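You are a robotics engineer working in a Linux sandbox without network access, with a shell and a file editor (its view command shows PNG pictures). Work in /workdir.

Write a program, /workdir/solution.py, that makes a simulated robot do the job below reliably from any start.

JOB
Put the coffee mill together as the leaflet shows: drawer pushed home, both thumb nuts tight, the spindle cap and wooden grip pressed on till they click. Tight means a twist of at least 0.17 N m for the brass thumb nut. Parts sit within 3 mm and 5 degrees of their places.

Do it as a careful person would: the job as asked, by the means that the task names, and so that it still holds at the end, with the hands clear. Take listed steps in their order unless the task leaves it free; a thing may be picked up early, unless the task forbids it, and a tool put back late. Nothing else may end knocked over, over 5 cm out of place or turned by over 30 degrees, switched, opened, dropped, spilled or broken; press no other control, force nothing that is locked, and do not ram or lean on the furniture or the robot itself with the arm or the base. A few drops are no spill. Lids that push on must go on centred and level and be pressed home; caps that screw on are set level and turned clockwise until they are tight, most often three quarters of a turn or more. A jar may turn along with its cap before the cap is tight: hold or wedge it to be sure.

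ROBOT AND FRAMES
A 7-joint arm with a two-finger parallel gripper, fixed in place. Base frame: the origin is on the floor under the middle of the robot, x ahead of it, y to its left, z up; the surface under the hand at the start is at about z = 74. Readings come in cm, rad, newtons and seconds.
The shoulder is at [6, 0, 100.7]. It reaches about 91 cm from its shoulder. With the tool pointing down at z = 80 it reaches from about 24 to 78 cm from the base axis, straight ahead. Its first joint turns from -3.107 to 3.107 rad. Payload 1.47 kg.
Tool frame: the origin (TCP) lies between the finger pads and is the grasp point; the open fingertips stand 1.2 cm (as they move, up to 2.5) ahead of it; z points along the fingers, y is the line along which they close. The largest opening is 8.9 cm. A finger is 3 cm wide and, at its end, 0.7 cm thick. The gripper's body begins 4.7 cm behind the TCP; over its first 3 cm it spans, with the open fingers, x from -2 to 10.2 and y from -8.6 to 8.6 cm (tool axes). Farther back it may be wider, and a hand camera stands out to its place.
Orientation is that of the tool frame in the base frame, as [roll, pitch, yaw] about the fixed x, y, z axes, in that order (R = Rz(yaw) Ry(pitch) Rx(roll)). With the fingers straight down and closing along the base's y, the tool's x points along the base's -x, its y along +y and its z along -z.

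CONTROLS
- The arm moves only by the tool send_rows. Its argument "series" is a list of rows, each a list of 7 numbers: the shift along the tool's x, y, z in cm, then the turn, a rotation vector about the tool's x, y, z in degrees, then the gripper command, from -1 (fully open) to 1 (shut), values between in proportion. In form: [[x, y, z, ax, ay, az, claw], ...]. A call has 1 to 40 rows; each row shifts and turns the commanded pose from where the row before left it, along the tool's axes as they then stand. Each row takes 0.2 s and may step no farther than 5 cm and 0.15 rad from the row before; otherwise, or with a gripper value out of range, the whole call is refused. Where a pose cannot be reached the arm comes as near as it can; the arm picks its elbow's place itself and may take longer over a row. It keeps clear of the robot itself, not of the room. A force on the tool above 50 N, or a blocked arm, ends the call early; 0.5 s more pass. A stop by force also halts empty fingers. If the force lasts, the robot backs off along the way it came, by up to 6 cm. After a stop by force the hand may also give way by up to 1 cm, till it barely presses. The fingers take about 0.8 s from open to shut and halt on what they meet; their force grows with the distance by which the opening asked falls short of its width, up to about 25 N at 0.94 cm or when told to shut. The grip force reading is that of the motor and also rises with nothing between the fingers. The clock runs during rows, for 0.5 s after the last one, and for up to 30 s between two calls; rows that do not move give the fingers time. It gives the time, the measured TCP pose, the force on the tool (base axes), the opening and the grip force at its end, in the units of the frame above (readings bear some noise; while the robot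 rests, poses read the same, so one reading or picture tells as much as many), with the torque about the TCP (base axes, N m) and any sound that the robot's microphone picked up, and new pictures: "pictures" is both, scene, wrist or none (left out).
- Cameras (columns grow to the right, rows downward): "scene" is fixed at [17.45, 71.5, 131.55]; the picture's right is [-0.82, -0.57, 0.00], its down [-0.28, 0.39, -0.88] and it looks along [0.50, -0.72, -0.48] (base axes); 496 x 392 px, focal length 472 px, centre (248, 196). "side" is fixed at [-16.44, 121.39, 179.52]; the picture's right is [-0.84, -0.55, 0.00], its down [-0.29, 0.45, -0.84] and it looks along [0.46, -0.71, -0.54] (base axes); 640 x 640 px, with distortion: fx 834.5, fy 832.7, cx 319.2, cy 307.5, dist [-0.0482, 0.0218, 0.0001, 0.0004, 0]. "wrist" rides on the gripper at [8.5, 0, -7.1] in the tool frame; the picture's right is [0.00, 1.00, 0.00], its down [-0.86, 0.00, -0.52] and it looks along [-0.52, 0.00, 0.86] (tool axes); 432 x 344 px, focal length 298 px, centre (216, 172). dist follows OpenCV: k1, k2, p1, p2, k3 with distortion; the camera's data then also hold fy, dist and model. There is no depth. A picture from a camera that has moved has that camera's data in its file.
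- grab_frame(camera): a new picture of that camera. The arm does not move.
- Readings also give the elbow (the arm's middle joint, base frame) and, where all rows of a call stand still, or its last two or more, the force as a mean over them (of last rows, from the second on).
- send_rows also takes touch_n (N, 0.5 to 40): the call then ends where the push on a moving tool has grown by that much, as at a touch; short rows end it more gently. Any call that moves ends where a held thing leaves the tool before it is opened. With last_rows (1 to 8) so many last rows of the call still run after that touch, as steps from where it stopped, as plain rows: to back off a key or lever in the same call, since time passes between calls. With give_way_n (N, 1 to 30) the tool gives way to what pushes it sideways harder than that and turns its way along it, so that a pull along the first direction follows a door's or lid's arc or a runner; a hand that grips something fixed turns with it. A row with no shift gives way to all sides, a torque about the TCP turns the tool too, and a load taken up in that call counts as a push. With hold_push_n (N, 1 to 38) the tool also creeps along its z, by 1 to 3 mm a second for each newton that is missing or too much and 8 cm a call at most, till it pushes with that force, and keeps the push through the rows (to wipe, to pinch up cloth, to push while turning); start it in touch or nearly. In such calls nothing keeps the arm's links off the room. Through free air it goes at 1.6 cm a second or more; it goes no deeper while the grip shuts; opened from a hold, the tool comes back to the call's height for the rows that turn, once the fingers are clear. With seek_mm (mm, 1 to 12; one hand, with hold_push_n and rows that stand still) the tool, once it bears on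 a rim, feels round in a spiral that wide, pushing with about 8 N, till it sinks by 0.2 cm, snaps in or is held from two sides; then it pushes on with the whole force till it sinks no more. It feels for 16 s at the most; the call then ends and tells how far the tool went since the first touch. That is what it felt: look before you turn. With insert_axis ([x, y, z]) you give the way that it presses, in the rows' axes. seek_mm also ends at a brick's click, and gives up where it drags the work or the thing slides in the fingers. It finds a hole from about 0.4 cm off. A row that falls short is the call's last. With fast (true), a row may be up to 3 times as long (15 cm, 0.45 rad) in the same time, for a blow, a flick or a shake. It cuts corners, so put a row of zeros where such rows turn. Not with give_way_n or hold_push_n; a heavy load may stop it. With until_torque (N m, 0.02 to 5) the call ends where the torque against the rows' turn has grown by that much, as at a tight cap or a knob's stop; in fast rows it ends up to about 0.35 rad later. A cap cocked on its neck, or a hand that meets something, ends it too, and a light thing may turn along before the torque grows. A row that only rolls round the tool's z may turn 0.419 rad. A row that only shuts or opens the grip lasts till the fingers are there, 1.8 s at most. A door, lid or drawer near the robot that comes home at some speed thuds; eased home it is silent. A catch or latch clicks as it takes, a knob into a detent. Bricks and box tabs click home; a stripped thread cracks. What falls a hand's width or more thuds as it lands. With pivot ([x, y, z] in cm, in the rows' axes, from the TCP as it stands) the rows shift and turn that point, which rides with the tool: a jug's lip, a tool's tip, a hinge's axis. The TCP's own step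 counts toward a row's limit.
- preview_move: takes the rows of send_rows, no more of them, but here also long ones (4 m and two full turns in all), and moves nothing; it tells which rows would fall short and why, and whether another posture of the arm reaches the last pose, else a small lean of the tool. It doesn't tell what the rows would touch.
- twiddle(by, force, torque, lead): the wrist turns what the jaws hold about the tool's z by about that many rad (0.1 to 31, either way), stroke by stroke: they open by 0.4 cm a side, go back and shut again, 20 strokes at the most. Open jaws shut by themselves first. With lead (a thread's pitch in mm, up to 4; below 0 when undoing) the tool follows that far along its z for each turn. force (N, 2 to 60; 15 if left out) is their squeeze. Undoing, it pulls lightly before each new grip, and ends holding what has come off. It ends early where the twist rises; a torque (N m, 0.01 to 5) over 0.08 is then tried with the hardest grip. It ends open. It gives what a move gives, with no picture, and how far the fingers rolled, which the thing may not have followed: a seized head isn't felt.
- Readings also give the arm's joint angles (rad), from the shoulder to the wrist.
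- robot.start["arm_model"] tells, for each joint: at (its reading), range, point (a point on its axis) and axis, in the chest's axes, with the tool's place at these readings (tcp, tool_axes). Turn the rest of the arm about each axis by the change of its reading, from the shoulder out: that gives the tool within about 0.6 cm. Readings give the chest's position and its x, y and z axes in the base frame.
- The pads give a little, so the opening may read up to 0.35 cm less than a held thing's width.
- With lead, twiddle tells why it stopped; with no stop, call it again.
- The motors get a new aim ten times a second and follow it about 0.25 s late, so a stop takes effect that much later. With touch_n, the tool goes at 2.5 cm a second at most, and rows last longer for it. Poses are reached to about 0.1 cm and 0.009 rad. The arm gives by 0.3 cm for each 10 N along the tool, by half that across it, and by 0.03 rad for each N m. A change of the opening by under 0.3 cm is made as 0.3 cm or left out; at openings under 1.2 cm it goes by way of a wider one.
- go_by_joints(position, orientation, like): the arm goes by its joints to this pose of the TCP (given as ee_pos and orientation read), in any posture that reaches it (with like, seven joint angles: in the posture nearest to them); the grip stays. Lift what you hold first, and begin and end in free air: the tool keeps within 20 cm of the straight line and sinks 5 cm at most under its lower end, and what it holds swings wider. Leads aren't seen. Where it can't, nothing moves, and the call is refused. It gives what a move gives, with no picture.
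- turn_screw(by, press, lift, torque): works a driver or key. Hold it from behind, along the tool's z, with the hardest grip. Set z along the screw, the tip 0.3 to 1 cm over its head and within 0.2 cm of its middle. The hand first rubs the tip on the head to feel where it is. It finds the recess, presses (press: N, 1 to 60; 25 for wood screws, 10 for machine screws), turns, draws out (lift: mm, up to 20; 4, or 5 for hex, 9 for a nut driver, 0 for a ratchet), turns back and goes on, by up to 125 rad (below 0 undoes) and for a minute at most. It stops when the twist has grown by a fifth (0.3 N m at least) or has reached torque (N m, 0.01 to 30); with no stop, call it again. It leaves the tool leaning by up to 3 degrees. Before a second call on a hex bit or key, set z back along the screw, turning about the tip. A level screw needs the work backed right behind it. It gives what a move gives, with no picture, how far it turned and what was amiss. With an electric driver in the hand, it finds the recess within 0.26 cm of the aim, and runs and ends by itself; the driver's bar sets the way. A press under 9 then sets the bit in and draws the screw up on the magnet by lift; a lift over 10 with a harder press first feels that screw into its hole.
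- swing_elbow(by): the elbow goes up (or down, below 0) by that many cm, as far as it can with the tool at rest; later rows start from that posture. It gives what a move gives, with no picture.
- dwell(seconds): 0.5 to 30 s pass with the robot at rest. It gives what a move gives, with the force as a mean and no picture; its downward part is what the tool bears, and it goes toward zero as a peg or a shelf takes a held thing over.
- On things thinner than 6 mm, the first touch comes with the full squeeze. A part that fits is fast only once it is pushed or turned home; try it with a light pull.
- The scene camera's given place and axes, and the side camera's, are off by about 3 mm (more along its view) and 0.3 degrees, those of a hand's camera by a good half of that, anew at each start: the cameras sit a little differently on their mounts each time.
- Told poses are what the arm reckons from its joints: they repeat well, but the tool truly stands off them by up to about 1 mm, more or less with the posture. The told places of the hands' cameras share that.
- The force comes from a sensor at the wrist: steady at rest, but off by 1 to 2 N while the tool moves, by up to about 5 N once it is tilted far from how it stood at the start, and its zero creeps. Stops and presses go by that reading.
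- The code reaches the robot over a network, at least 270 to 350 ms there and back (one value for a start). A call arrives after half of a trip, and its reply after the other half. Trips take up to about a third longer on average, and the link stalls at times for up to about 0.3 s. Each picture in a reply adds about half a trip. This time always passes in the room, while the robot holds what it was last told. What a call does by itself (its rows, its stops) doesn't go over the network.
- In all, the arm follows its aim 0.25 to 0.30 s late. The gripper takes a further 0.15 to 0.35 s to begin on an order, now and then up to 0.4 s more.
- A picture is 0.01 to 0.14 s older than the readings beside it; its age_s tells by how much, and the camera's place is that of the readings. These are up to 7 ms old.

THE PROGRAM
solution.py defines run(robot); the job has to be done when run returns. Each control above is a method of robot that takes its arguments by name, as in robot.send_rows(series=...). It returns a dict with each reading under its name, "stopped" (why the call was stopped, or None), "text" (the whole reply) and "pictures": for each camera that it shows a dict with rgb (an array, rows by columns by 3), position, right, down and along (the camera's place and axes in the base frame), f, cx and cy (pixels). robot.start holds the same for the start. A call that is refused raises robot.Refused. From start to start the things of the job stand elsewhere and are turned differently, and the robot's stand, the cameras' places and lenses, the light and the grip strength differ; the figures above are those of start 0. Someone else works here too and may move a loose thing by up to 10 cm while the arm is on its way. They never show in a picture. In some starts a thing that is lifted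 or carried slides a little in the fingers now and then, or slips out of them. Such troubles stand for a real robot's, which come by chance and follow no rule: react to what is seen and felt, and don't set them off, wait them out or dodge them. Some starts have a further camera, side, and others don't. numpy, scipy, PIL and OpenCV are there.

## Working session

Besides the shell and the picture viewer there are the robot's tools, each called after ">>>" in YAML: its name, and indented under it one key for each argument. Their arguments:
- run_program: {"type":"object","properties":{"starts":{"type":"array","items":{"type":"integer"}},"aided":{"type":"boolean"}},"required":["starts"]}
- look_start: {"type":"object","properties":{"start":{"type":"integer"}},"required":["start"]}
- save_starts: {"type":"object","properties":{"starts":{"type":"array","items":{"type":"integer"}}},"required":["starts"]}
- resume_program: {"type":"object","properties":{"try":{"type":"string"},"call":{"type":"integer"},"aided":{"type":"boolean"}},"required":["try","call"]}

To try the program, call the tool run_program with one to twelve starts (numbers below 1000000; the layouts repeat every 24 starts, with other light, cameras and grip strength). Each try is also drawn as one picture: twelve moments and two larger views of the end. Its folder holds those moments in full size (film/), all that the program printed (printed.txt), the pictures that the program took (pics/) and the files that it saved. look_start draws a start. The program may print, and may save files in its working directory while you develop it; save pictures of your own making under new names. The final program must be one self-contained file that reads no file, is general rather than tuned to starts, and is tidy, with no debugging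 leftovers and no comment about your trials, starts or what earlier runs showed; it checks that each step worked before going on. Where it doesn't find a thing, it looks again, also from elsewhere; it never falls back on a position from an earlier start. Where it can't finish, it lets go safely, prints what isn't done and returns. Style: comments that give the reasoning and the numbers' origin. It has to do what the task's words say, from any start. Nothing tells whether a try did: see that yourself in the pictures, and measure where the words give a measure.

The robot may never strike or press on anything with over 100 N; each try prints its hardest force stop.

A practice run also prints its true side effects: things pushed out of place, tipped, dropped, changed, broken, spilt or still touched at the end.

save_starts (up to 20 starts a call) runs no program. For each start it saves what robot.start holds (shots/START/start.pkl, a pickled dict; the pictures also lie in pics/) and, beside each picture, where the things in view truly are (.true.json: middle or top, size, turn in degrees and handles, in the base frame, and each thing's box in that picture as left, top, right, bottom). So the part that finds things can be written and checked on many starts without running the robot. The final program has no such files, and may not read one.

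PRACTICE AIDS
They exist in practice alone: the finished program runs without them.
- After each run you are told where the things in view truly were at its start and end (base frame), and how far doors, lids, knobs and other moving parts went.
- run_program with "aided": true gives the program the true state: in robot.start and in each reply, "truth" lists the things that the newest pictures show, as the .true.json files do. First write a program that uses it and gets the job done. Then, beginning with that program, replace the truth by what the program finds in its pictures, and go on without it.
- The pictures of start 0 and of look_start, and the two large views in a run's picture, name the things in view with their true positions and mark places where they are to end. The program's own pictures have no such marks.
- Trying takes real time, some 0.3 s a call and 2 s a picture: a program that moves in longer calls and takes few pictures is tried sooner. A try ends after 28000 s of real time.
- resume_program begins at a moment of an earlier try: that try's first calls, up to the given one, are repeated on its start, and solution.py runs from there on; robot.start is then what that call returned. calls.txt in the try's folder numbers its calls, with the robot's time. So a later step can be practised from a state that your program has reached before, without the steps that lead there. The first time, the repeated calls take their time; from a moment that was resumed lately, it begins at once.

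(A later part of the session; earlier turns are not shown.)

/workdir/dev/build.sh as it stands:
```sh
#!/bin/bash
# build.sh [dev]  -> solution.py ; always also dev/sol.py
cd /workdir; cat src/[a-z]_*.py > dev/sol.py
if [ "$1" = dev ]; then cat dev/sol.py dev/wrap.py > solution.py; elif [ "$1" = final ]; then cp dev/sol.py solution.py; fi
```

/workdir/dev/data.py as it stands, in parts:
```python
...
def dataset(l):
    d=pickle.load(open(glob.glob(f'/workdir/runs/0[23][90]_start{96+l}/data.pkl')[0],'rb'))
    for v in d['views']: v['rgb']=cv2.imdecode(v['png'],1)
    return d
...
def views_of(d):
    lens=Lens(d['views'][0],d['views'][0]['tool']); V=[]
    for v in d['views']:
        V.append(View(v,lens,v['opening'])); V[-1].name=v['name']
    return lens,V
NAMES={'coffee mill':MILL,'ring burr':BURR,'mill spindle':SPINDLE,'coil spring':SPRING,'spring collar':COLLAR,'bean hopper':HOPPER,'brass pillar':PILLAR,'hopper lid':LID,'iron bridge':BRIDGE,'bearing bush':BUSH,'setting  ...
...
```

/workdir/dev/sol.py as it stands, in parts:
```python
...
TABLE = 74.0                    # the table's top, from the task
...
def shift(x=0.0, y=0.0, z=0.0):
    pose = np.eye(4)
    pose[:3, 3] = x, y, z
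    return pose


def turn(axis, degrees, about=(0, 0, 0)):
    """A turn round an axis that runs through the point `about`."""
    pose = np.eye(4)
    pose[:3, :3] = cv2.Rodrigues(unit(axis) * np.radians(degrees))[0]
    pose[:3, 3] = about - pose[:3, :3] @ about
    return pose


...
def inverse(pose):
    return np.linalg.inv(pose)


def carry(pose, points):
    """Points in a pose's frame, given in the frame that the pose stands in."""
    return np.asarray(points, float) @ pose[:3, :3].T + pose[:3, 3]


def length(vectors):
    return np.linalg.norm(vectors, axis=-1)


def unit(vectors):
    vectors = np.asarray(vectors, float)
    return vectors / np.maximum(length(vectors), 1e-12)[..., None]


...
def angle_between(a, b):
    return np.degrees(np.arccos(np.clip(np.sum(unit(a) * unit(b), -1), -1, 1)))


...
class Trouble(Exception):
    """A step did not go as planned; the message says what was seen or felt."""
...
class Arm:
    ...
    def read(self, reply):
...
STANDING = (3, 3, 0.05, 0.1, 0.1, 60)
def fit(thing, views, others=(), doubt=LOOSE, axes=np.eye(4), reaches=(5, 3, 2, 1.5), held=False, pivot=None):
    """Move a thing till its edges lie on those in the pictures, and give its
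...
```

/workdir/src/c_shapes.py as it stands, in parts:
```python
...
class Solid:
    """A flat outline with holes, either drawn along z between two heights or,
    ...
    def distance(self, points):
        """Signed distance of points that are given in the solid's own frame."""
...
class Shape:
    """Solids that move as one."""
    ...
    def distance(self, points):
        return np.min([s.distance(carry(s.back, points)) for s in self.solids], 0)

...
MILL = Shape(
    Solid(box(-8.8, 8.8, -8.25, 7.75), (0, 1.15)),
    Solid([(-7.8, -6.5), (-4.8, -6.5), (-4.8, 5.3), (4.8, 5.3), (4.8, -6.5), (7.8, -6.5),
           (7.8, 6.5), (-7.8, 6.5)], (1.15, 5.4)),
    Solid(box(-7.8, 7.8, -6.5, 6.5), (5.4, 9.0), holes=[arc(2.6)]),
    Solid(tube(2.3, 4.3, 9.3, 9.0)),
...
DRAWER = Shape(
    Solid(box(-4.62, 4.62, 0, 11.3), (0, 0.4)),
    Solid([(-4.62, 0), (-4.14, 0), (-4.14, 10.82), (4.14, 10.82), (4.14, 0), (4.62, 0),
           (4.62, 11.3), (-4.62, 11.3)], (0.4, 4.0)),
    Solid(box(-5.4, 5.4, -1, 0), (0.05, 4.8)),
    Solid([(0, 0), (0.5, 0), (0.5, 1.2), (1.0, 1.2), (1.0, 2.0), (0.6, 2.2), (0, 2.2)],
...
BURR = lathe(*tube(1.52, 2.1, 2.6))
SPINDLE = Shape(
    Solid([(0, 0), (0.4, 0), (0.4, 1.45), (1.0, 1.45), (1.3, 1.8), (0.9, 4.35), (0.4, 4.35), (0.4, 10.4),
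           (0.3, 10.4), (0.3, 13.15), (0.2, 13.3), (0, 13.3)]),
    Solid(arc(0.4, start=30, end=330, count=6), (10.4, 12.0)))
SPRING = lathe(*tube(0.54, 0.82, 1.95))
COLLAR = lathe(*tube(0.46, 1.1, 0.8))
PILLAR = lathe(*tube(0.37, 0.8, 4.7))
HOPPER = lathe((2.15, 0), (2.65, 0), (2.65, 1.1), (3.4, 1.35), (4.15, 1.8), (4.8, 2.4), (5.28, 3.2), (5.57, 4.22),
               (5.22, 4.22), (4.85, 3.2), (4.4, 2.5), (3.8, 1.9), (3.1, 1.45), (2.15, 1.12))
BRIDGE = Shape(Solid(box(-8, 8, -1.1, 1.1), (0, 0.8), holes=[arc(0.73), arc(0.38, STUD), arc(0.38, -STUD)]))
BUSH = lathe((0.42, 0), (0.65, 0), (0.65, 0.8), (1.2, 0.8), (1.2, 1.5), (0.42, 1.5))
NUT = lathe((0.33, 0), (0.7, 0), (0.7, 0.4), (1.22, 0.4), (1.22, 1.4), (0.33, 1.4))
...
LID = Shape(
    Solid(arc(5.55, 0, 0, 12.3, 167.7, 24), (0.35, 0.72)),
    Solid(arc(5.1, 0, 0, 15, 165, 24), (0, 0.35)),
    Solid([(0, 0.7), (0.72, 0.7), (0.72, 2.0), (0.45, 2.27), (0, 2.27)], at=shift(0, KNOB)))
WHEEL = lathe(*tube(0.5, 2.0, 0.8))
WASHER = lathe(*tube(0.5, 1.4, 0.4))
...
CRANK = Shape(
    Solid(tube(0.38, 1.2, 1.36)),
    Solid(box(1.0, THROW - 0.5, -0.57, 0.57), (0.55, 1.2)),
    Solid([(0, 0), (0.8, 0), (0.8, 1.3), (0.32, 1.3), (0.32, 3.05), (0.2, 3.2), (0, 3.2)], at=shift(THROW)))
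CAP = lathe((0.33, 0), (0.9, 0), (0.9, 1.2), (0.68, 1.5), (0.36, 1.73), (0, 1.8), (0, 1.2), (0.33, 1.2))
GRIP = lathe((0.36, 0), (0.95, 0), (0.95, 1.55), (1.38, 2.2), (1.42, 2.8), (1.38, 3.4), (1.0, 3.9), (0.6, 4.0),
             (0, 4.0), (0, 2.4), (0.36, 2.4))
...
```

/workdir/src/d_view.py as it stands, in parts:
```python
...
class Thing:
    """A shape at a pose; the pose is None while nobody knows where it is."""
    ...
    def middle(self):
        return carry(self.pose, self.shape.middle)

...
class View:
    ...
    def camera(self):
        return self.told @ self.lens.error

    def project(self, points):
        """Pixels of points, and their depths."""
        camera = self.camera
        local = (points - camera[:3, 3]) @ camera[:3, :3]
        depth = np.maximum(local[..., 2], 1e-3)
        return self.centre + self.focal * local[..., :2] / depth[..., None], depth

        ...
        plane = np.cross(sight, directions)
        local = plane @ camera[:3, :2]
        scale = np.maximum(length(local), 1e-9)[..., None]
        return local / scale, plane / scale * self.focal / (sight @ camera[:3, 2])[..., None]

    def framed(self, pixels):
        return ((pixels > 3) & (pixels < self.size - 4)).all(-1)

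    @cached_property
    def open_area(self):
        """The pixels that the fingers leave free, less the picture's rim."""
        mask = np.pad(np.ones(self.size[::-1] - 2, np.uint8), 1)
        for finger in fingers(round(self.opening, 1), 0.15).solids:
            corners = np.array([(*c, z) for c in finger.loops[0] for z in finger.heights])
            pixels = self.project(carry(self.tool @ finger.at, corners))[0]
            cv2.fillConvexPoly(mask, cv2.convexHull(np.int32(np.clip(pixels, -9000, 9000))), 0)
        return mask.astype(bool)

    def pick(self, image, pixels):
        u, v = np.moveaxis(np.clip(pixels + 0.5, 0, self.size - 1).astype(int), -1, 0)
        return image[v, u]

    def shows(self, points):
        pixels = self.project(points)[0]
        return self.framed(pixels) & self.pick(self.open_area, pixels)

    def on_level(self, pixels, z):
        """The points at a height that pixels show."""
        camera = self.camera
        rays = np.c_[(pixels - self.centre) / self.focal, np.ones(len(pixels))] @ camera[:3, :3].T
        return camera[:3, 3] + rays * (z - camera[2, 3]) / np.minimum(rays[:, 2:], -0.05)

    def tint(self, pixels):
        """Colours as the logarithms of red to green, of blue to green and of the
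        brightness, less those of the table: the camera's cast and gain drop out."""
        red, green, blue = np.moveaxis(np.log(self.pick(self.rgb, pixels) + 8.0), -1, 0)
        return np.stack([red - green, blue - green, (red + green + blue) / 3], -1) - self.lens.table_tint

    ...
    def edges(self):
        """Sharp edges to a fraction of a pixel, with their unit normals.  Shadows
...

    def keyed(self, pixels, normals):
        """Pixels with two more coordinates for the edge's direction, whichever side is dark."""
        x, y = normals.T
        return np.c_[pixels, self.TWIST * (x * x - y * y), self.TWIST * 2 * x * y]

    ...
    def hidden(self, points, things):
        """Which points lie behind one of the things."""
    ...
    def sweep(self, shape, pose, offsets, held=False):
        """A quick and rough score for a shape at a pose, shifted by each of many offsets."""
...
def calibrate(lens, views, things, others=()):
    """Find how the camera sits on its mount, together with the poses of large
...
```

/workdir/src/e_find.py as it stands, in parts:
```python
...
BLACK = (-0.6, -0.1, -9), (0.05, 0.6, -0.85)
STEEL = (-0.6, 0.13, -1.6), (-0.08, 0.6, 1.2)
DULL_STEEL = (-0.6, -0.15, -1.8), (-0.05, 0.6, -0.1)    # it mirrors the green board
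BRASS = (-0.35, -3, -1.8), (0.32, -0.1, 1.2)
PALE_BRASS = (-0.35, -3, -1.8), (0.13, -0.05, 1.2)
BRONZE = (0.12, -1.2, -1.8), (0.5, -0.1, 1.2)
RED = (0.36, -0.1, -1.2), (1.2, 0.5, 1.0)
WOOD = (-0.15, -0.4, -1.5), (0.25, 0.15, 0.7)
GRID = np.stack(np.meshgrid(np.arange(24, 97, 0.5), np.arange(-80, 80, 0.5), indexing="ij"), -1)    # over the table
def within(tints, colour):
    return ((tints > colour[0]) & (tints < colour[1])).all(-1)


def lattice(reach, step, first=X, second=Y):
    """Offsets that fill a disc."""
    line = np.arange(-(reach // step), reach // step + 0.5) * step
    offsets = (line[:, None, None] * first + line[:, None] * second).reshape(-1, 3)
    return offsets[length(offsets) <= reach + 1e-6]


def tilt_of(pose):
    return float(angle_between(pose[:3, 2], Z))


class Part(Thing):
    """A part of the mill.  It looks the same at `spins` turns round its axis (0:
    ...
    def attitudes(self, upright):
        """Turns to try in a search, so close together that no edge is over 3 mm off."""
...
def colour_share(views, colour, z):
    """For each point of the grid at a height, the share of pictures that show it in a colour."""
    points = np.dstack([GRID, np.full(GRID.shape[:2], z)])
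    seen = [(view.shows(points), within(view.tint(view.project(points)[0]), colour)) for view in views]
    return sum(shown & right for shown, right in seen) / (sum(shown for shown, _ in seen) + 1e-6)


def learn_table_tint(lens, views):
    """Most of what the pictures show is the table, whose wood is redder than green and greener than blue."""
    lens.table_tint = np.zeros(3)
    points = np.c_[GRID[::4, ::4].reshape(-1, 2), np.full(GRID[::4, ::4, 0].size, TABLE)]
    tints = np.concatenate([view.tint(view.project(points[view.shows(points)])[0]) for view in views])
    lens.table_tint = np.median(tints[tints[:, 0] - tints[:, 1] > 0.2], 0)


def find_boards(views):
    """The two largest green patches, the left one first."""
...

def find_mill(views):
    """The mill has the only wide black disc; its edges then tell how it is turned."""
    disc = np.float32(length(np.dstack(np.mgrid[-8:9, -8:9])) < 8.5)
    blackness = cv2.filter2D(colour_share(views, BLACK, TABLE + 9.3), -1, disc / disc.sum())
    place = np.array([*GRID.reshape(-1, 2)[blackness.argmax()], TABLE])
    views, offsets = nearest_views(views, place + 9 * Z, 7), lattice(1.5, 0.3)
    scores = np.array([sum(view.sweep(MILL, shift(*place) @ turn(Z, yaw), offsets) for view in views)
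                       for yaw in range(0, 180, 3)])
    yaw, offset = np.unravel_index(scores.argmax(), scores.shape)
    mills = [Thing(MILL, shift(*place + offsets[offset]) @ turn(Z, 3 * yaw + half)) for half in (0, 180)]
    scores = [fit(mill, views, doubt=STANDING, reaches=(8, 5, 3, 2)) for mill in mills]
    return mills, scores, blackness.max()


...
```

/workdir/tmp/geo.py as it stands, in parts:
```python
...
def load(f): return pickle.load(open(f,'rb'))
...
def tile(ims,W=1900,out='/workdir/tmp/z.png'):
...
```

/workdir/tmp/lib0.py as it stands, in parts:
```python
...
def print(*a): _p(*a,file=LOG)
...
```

View /workdir/tmp/z.png

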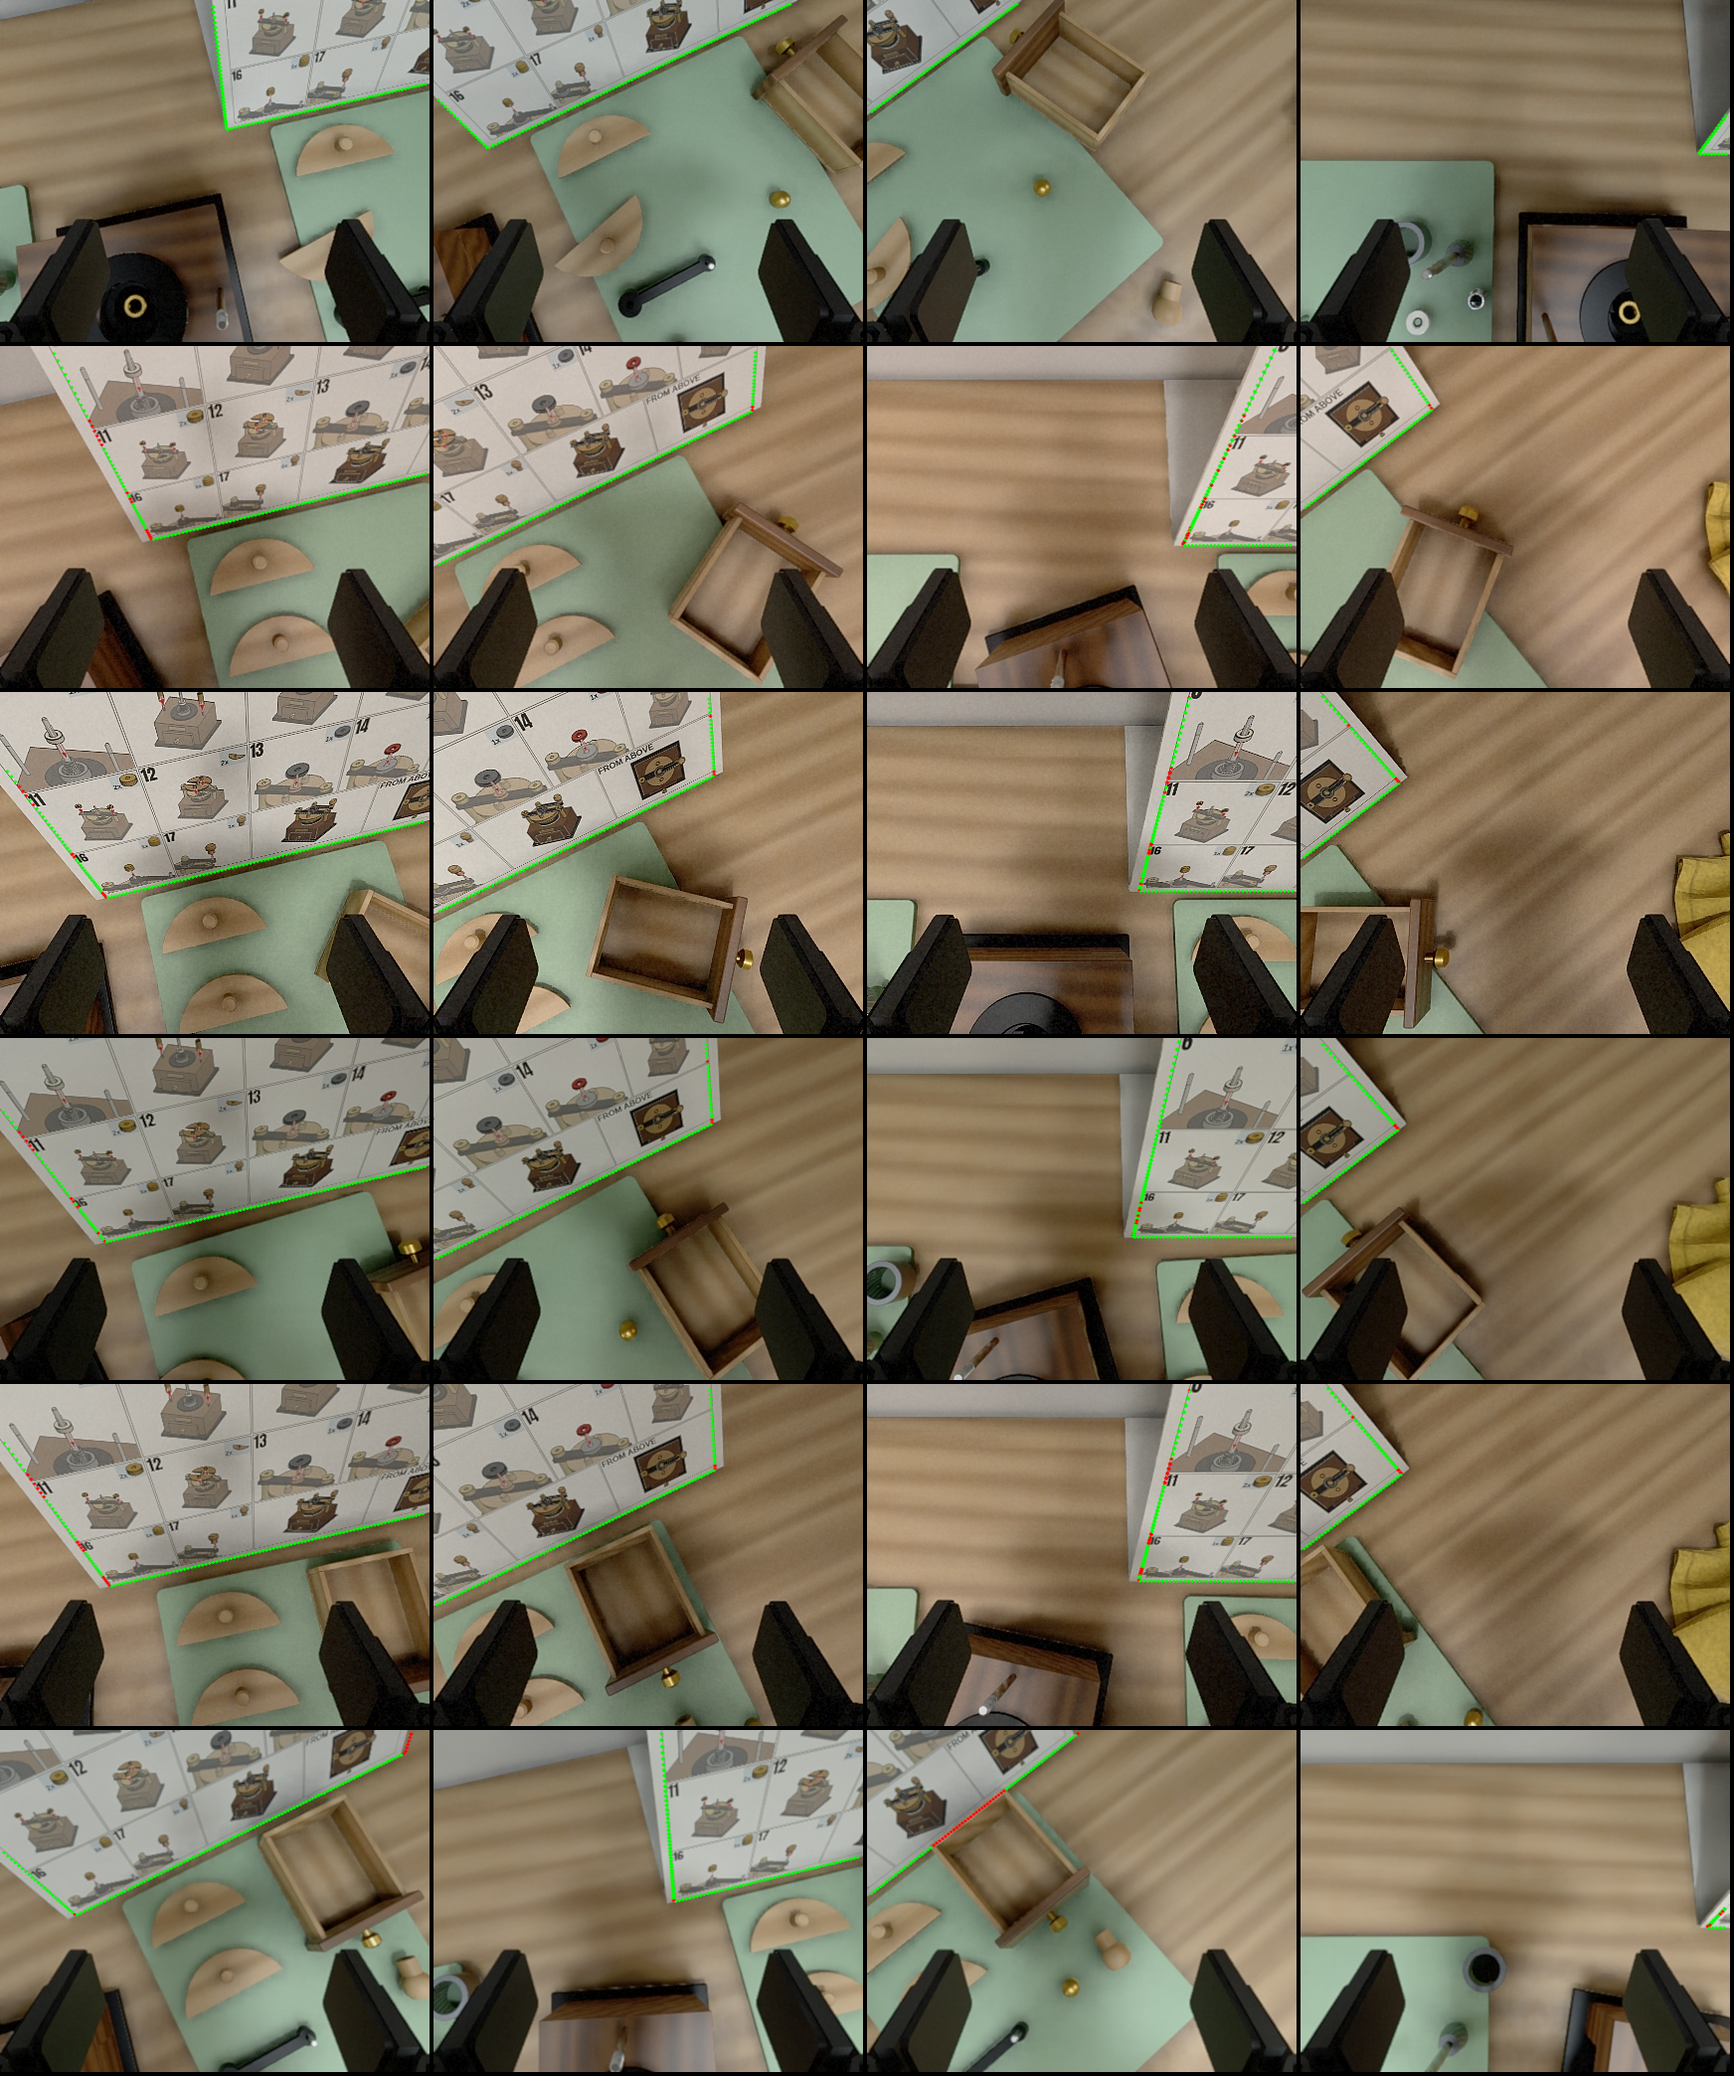

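```bash
cd /workdir; cat >> src/c_shapes.py <<'E'
# The leaflet is an A3 sheet that leans back at 60 degrees on a stand behind the right board.
LEAFLET = Shape(Solid([(-0.2, 0), (18.5, 0), (15.6, 27.2)], (-21.2, 21.2), at=turn(X, 90)))
E
python - <<'E'
s=open('/workdir/src/e_find.py').read()
i=s.index('def find_mill')
s=s[:i]+'''def find_leaflet(views, board):
    """The leaflet's foot runs along the far edge of the right board."""
    pose, offsets = shift(*board.pose[:2, 3], TABLE) @ shift(16.3, -3), lattice(6, 0.3)
    scores = sum(view.sweep(LEAFLET, pose, offsets) for view in nearest_views(views, pose[:3, 3] + 8 * Z, 5))
    return Thing(LEAFLET, shift(*offsets[scores.argmax()]) @ pose)


def find_mill(views):
    """The mill has the only wide black disc; its edges then tell how it is turned."""
    disc = np.float32(length(np.dstack(np.mgrid[-8:9, -8:9])) < 8.5)
    blackness = cv2.filter2D(colour_share(views, BLACK, TABLE + 9.3), -1, disc / disc.sum())
    place = np.array([*GRID.reshape(-1, 2)[blackness.argmax()], TABLE])
    views, offsets = nearest_views(views, place + 9 * Z, 7), lattice(1.5, 0.3)
    scores = np.array([sum(view.sweep(MILL, shift(*place) @ turn(Z, yaw), offsets) for view in views)
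                       for yaw in range(0, 180, 3)])
    yaw, offset = np.unravel_index(scores.argmax(), scores.shape)
    mill = Thing(MILL, shift(*place + offsets[offset]) @ turn(Z, 3 * yaw))
    if face_front(mill, views) < 0.35:
        raise Trouble("the mill is not in sight")
    return mill


def face_front(mill, views):
    """Only the drawer's opening and the wider foot tell the mill's front from its back."""
    other = Thing(MILL, mill.pose @ turn(Z, 180))
    scores = [fit(thing, views, doubt=STANDING, reaches=(8, 5, 3, 2)) for thing in (mill, other)]
    if scores[1] > scores[0]:
        mill.pose = other.pose
    return max(scores)


def nearest_views(views, point, count):
    """The pictures that look most nearly at a point."""
    return sorted(views, key=lambda view: angle_between(point - view.camera[:3, 3], view.camera[:3, 2])
                  + 30 * ~view.shows(point))[:count]


def seeds(part, views, things, z, count):
    """Places at a height where sharp edges crowd that have the part's colour on one
    side and belong to none of the things known."""
    crowd, seen = np.zeros(GRID.shape[:2]), np.zeros(GRID.shape[:2])
    for view in views:
        free = view.open_area.astype(np.uint8)
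        for thing in things:
            pixels, depth = view.project(carry(thing.pose, thing.shape.skin))
            if thing.middle[2] > z - 1.2 and depth.max() > 5:
                hull = cv2.convexHull(np.int32(pixels[depth > 5]))
                cv2.fillConvexPoly(free, hull, 0)
                cv2.polylines(free, [hull], True, 0, 4)
        pixels, normals = view.edges
        keep = view.pick(free, pixels).astype(bool) & (within(view.tint(pixels + 2 * normals), part.colour)
                                                       | within(view.tint(pixels - 2 * normals), part.colour))
        points = view.on_level(pixels[keep], z)
        for board in (thing for thing in things if SLAB in thing.shape.solids):
            points = points[np.abs(SLAB.distance(carry(inverse(board.pose), points) * [1, 1, 0] + 0.4 * Z) - 0.1) > 0.49]
        crowd += np.histogram2d(*points[:, :2].T, [np.r_[line, 99] - 0.25 for line in (GRID[:, 0, 0], GRID[0, :, 1])],
                                weights=view.project(points)[1] / view.focal)[0]
        seen += view.shows(np.dstack([GRID, np.full(GRID.shape[:2], z)]))
    size = min(part.shape.size, 4.5)
    crowd = ndimage.gaussian_filter(crowd / (seen + 0.5), 1.4 * size)
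    peaks = (crowd == ndimage.maximum_filter(crowd, int(3 * size) | 1)) & (crowd > 0.003)
    return [np.array([*place, z]) for place in GRID[peaks][np.argsort(-crowd[peaks])[:count]]]


def colour_of(thing, views, others):
    tints = [np.zeros((0, 3))]
    for view in views:
        points = carry(thing.pose, thing.shape.core)
        points = points[view.shows(points)]
        tints.append(view.tint(view.project(points[~view.hidden(points, others)])[0]))
    tints = np.concatenate(tints)
    return np.median(tints, 0) if len(tints) else np.full(3, 9.0)


def believe(part, pose, views, others, reaches=(5, 3, 2, 1.5)):
    """Fit a guess.  It counts for nothing in the wrong colour, inside something or in mid air."""
    guess = Thing(part.shape, pose)
    views = nearest_views(views, guess.middle, 5)
    worth = fit(guess, views, others, (1, 1, 1, 15, 15, 15), reaches=reaches)
    skin = carry(guess.pose, part.shape.skin)
    gap = min([skin[:, 2].min() - TABLE] + [other.distance(skin).min() for other in others
                                             if length(other.middle - guess.middle) < other.shape.radius + part.shape.radius + 1])
    return worth * (-0.5 < gap < 0.6) * within(colour_of(guess, views, others), part.colour), guess.pose


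def guesses(part, seed, views, upright):
    """The poses near a seed that the pictures speak for most."""
    views = nearest_views(views, seed, 4)
    size = part.shape.size
    offsets = lattice(0.8 + 0.7 * size, 0.2 + 0.02 * size)
    found = []
    for attitude in part.attitudes(upright):
        height = -carry(attitude, part.shape.skin - part.shape.middle)[:, 2].min()
        pose = shift(*seed + (height - 0.9) * Z) @ attitude @ shift(*-part.shape.middle)
        scores = views[0].sweep(part.shape, pose, offsets)
        found.append((scores.max(), shift(*offsets[scores.argmax()]) @ pose))
    best = []
    for _, pose in sorted(found, key=lambda item: -item[0])[:8]:
        # One picture leaves the distance open: slide along its line of sight till the others agree.
        slides = np.arange(-2, 2.1, 0.2)[:, None] * unit(carry(pose, part.shape.middle) - views[0].camera[:3, 3])
        scores = np.mean([view.sweep(part.shape, pose, slides) for view in views], 0)
        best.append((scores.max(), shift(*slides[scores.argmax()]) @ pose))
    return sorted(best, key=lambda item: -item[0])[:2]


def locate(part, views, others, levels=(TABLE + 1.5,)):
    """Search pictures for a part, first as it stands upright, then in all attitudes.  Gives the best score and pose."""
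    places = [seed for z in levels for seed in seeds(part, views, others, z, 6)]
    best = 0.0, None
    for upright in (True, False):
        ranked = sorted((guess for seed in places for guess in guesses(part, seed, views, upright)), key=lambda item: -item[0])
        best = max([best] + [believe(part, pose, views, others) for _, pose in ranked[:4]], key=lambda item: item[0])
        if best[0] > 0.66:
            break
    return best


def new_parts():
    """The mill's parts; large and plain ones come first, since what is found is left out of later searches."""
    return [Part("hopper", HOPPER, BRASS), Part("bridge", BRIDGE, BLACK, 2, True), Part("crank", CRANK, BLACK, 1),
            Part("drawer", DRAWER, WOOD, 1), Part("lid", LID, WOOD, 1), Part("lid", LID, WOOD, 1),
            Part("washer", WASHER, RED, flips=True), Part("wheel", WHEEL, STEEL, flips=True),
            Part("burr", BURR, STEEL, flips=True), Part("spindle", SPINDLE, DULL_STEEL),
            Part("collar", COLLAR, STEEL, flips=True), Part("spring", SPRING, STEEL, flips=True),
            Part("pillar", PILLAR, BRASS, flips=True), Part("pillar", PILLAR, BRASS, flips=True),
            Part("bush", BUSH, BRONZE), Part("nut", NUT, PALE_BRASS), Part("nut", NUT, PALE_BRASS),
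            Part("grip", GRIP, WOOD), Part("cap", CAP, BRASS)]
'''
open('/workdir/src/e_find.py','w').write(s)
E
cd dev; bash build.sh; cat > /workdir/dev/t_find.py <<'E'
import sys,time; sys.path.insert(0,'/workdir/dev')
from data import *
P=pickle.load(open('/workdir/dev/poses.pkl','rb'))
def survey(l,verbose=True):
    d=dataset(l); lens,V=views_of(d); S=V[:18]; t=time.time()
    learn_table_tint(lens,S); B=find_boards(S); m=find_mill(S); calibrate(lens,S,[*B,m],[m]); face_front(m,nearest_views(S,m.middle,7)); lf=find_leaflet(S,B[1])
    known=[*B,m,lf]; out=[]; parts=new_parts()
    for p in parts:
        t1=time.time(); sc,pose=locate(p,S,known); note=''
        if sc>.4: p.pose=pose; known.append(p)
        tr=[(length(carry(q,p.shape.middle)-p.middle) if p.pose is not None else 99,q) for n,q,_ in P[l][1] if NAMES[n] is p.shape]
        e=min([x[0] for x in tr]) if tr else None
        if sc<.6 or (e is not None and e>.25) or time.time()-t1>4: note='!'
        if note or (e is None): out.append(f"{note}{p.name} {sc:.2f}"+(f" e{e:.1f}" if e is not None else '')+(f" {np.round(p.middle,1).tolist()} t{tilt_of(p.pose):.0f}" if p.pose is not None else '')+f" {time.time()-t1:.0f}s")
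    if verbose: print(l,f'{time.time()-t:.0f}s',' | '.join(out),flush=True)
    return lens,V,known,parts
if __name__=='__main__':
    W={}
    for l in map(int,sys.argv[1:]):
        lens,V,known,parts=survey(l)
        pickle.dump((lens.error,lens.table_tint,[t.pose for t in known[:4]],[p.pose for p in parts]),open(f'/workdir/tmp/world{l}.pkl','wb'))
E
export OMP_NUM_THREADS=1 OPENBLAS_NUM_THREADS=1; (python t_find.py 0 1 2 > /tmp/o1 2>&1 & python t_find.py 4 5 11 > /tmp/o2 2>&1; wait); cat /tmp/o1 /tmp/o2
```

```text
0 39s !bridge 0.00 e99.0 2s | !crank 0.00 e99.0 2s | !drawer 0.63 e0.4 [73.4, -55.1, 76.6] t3 4s | !lid 0.49 e70.4 [94.6, 38.2, 75.3] t25 3s | !lid 0.00 e99.0 3s | !washer 0.00 e99.0 1s | !wheel 0.42 e60.3 [56.3, 68.0, 75.2] t34 1s | !burr 0.23 e99.0 1s | !spindle 0.00 e99.0 15s | !collar 0.35 e99.0 1s | !spring 0.38 e99.0 0s | !pillar 0.00 e99.0 2s | nut 0.82 [63.2, 36.9, 74.5] t5 0s | !nut 0.60 [53.2, -80.6, 75.0] t68 1s | grip 0.66 [48.9, -47.7, 75.2] t89 1s | !cap 0.46 [43.2, -73.7, 74.6] t12 1s
1 40s !hopper 0.82 e0.1 [71.5, 41.2, 76.6] t12 9s | !bridge 0.00 e99.0 2s | !crank 0.00 e99.0 2s | !lid 0.40 e99.0 4s | !lid 0.40 e99.0 4s | !washer 0.00 e99.0 1s | !wheel 0.56 e54.7 [47.2, 72.0, 75.6] t77 1s | !burr 0.00 e99.0 1s | !spindle 0.00 e99.0 9s | !collar 0.48 e12.6 [70.9, 9.8, 74.9] t44 0s | !spring 0.38 e99.0 0s | !pillar 0.59 e77.9 [48.7, -67.7, 75.0] t99 1s | !pillar 0.69 e76.5 [51.5, -66.8, 75.3] t69 1s | nut 0.69 [49.7, -76.8, 74.9] t101 1s | !nut 0.50 [46.8, -72.3, 74.5] t8 1s | !grip 0.36 1s | !cap 0.56 [60.7, -43.5, 75.0] t8 1s
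2 40s !hopper 0.50 e112.3 [52.2, -76.8, 80.3] t110 8s | !bridge 0.00 e99.0 2s | !crank 0.00 e99.0 2s | !lid 0.00 e99.0 3s | !lid 0.00 e99.0 3s | !washer 0.00 e99.0 1s | !wheel 0.58 e46.6 [51.5, 58.5, 75.6] t89 1s | !burr 0.39 e99.0 1s | !spindle 0.00 e99.0 13s | !collar 0.57 e51.6 [38.9, 57.1, 75.6] t73 0s | !spring 0.39 e99.0 1s | !pillar 0.53 e81.8 [56.8, -72.3, 75.7] t51 1s | !pillar 0.50 e80.2 [56.0, -70.5, 77.5] t5 1s | !bush 0.00 e99.0 1s | nut 0.76 [57.4, 39.0, 74.6] t4 0s | nut 0.72 [63.3, 40.9, 74.6] t6 0s | !grip 0.40 [70.1, 42.0, 76.3] t163 1s | cap 0.79 [51.1, -38.8, 74.8] t3 0s
4 40s !hopper 0.36 e99.0 6s | !bridge 0.00 e99.0 2s | !crank 0.00 e99.0 2s | !lid 0.31 e99.0 4s | !lid 0.31 e99.0 3s | !washer 0.00 e99.0 1s | !wheel 0.00 e99.0 1s | !burr 0.46 e53.6 [36.5, 51.2, 76.6] t74 1s | !spindle 0.00 e99.0 13s | !collar 0.40 e74.3 [60.5, 78.7, 74.3] t20 1s | !spring 0.48 e61.9 [47.7, 55.1, 75.2] t90 1s | !pillar 0.50 e84.8 [49.0, -82.9, 76.1] t16 1s | !bush 0.00 e99.0 1s | nut 0.86 [57.5, 27.3, 74.6] t1 0s | !nut 0.45 [37.3, -79.0, 75.3] t14 1s | !grip 0.48 [80.9, 22.2, 76.0] t84 1s | cap 0.82 [46.2, -44.0, 74.8] t2 0s
5 28s !bridge 0.00 e99.0 1s | !crank 0.00 e99.0 1s | !lid 0.41 e28.4 [97.0, -3.1, 75.7] t17 4s | !lid 0.41 e67.9 [28.6, 34.5, 75.1] t13 3s | !washer 0.00 e99.0 0s | !wheel 0.61 e54.7 [47.2, 71.9, 75.6] t76 1s | !burr 0.42 e33.7 [47.3, 68.3, 76.2] t96 1s | !spindle 0.00 e99.0 9s | !collar 0.00 e99.0 0s | !spring 0.30 e99.0 0s | !pillar 0.59 e0.6 [65.7, 10.2, 74.9] t92 1s | nut 0.65 [46.5, -80.2, 74.8] t70 1s | !nut 0.53 [50.3, -74.6, 75.2] t11 1s | !grip 0.47 [45.8, 63.7, 75.5] t122 1s | cap 0.69 [46.9, -28.1, 74.8] t86 1s
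11 37s !bridge 0.00 e99.0 2s | !crank 0.00 e99.0 2s | !drawer 0.00 e99.0 6s | !lid 0.44 e27.7 [96.8, -9.1, 76.0] t21 3s | !lid 0.00 e99.0 3s | !washer 0.00 e99.0 0s | !wheel 0.28 e99.0 1s | !burr 0.36 e99.0 1s | !spindle 0.27 e99.0 12s | !collar 0.51 e24.4 [63.1, 39.0, 74.5] t23 0s | !spring 0.68 e42.7 [53.1, 80.3, 75.2] t55 1s | !pillar 0.40 e99.0 1s | !pillar 0.40 e99.0 1s | !bush 0.50 e0.4 [46.8, 32.4, 75.1] t126 1s | !nut 0.46 [50.1, -73.7, 74.7] t8 1s | !nut 0.55 [75.0, -54.0, 75.0] t51 1s | !grip 0.28 1s | !cap 0.42 [48.8, -78.2, 75.0] t5 1s
```

```bash
cd /workdir; python - <<'E'
s=open('/workdir/src/e_find.py').read()
s=s.replace('''    crowd, seen = np.zeros(GRID.shape[:2]), np.zeros(GRID.shape[:2])
    for view in views:
        free = view.open_area.astype(np.uint8)
        for thing in things:
            pixels, depth = view.project(carry(thing.pose, thing.shape.skin))
            if thing.middle[2] > z - 1.2 and depth.max() > 5:
''','''    crowd, seen = np.zeros(GRID.shape[:2]), np.zeros(GRID.shape[:2])
    boards = [thing for thing in things if SLAB in thing.shape.solids]
    for view in views:
        free = view.open_area.astype(np.uint8)
        for thing in things:
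            pixels, depth = view.project(carry(thing.pose, thing.shape.skin))
            if thing not in boards and thing.middle[2] > z - 1.2 and depth.max() > 5:
''')
s=s.replace('''        pixels, normals = view.edges
        keep = view.pick(free, pixels).astype(bool) & (''','''        pixels, normals = view.edges
        keep = view.pick(free, pixels).astype(bool) & ~view.pick(view.textured, pixels) & (''')
s=s.replace("for board in (thing for thing in things if SLAB in thing.shape.solids):","for board in boards:")
open('/workdir/src/e_find.py','w').write(s)
s=open('/workdir/src/d_view.py').read()
s=s.replace('''    def keyed(self''','''    @cached_property
    def textured(self):
        """Where edges are as dense as on cloth or print, so that any outline fits by chance."""
        marks = np.zeros(self.size[::-1], np.float32)
        marks[tuple(np.clip(self.edges[0] + 0.5, 0, self.size - 1).astype(int).T[::-1])] = 1
        self.dens=cv2.blur(marks, (61, 61))
        return self.dens > 0.13

    def keyed(self''')
open('/workdir/src/d_view.py','w').write(s)
E
cd dev; bash build.sh; cat > /tmp/v.py <<'E'
import sys; sys.path.insert(0,'/workdir/dev')
from data import *
ims=[]
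for l in (0,1,2,5,11,23,7,14):
    d=dataset(l); lens,V=views_of(d)
    for v in V[:18]:
        if v.name in('sv72_-54','sv72_54','sv58_27','sv72_-40','sv58_14'):
            v.textured
            im=v.rgb[...,::-1].copy()
            for p in v.edges[0]: im[int(p[1]+.5)%344,int(p[0]+.5)%432]=(255,255,0)
            for th,c in((.09,(0,255,0)),(.13,(0,0,255)),(.17,(255,0,255))):
                cv2.drawContours(im,cv2.findContours(np.uint8(v.dens>th),cv2.RETR_LIST,1)[0],-1,c,2)
            ims.append(cv2.resize(im,None,fx=.54,fy=.54,interpolation=cv2.INTER_AREA))
tile(ims,1200)
E
python /tmp/v.py
```

```text
(no output)
```

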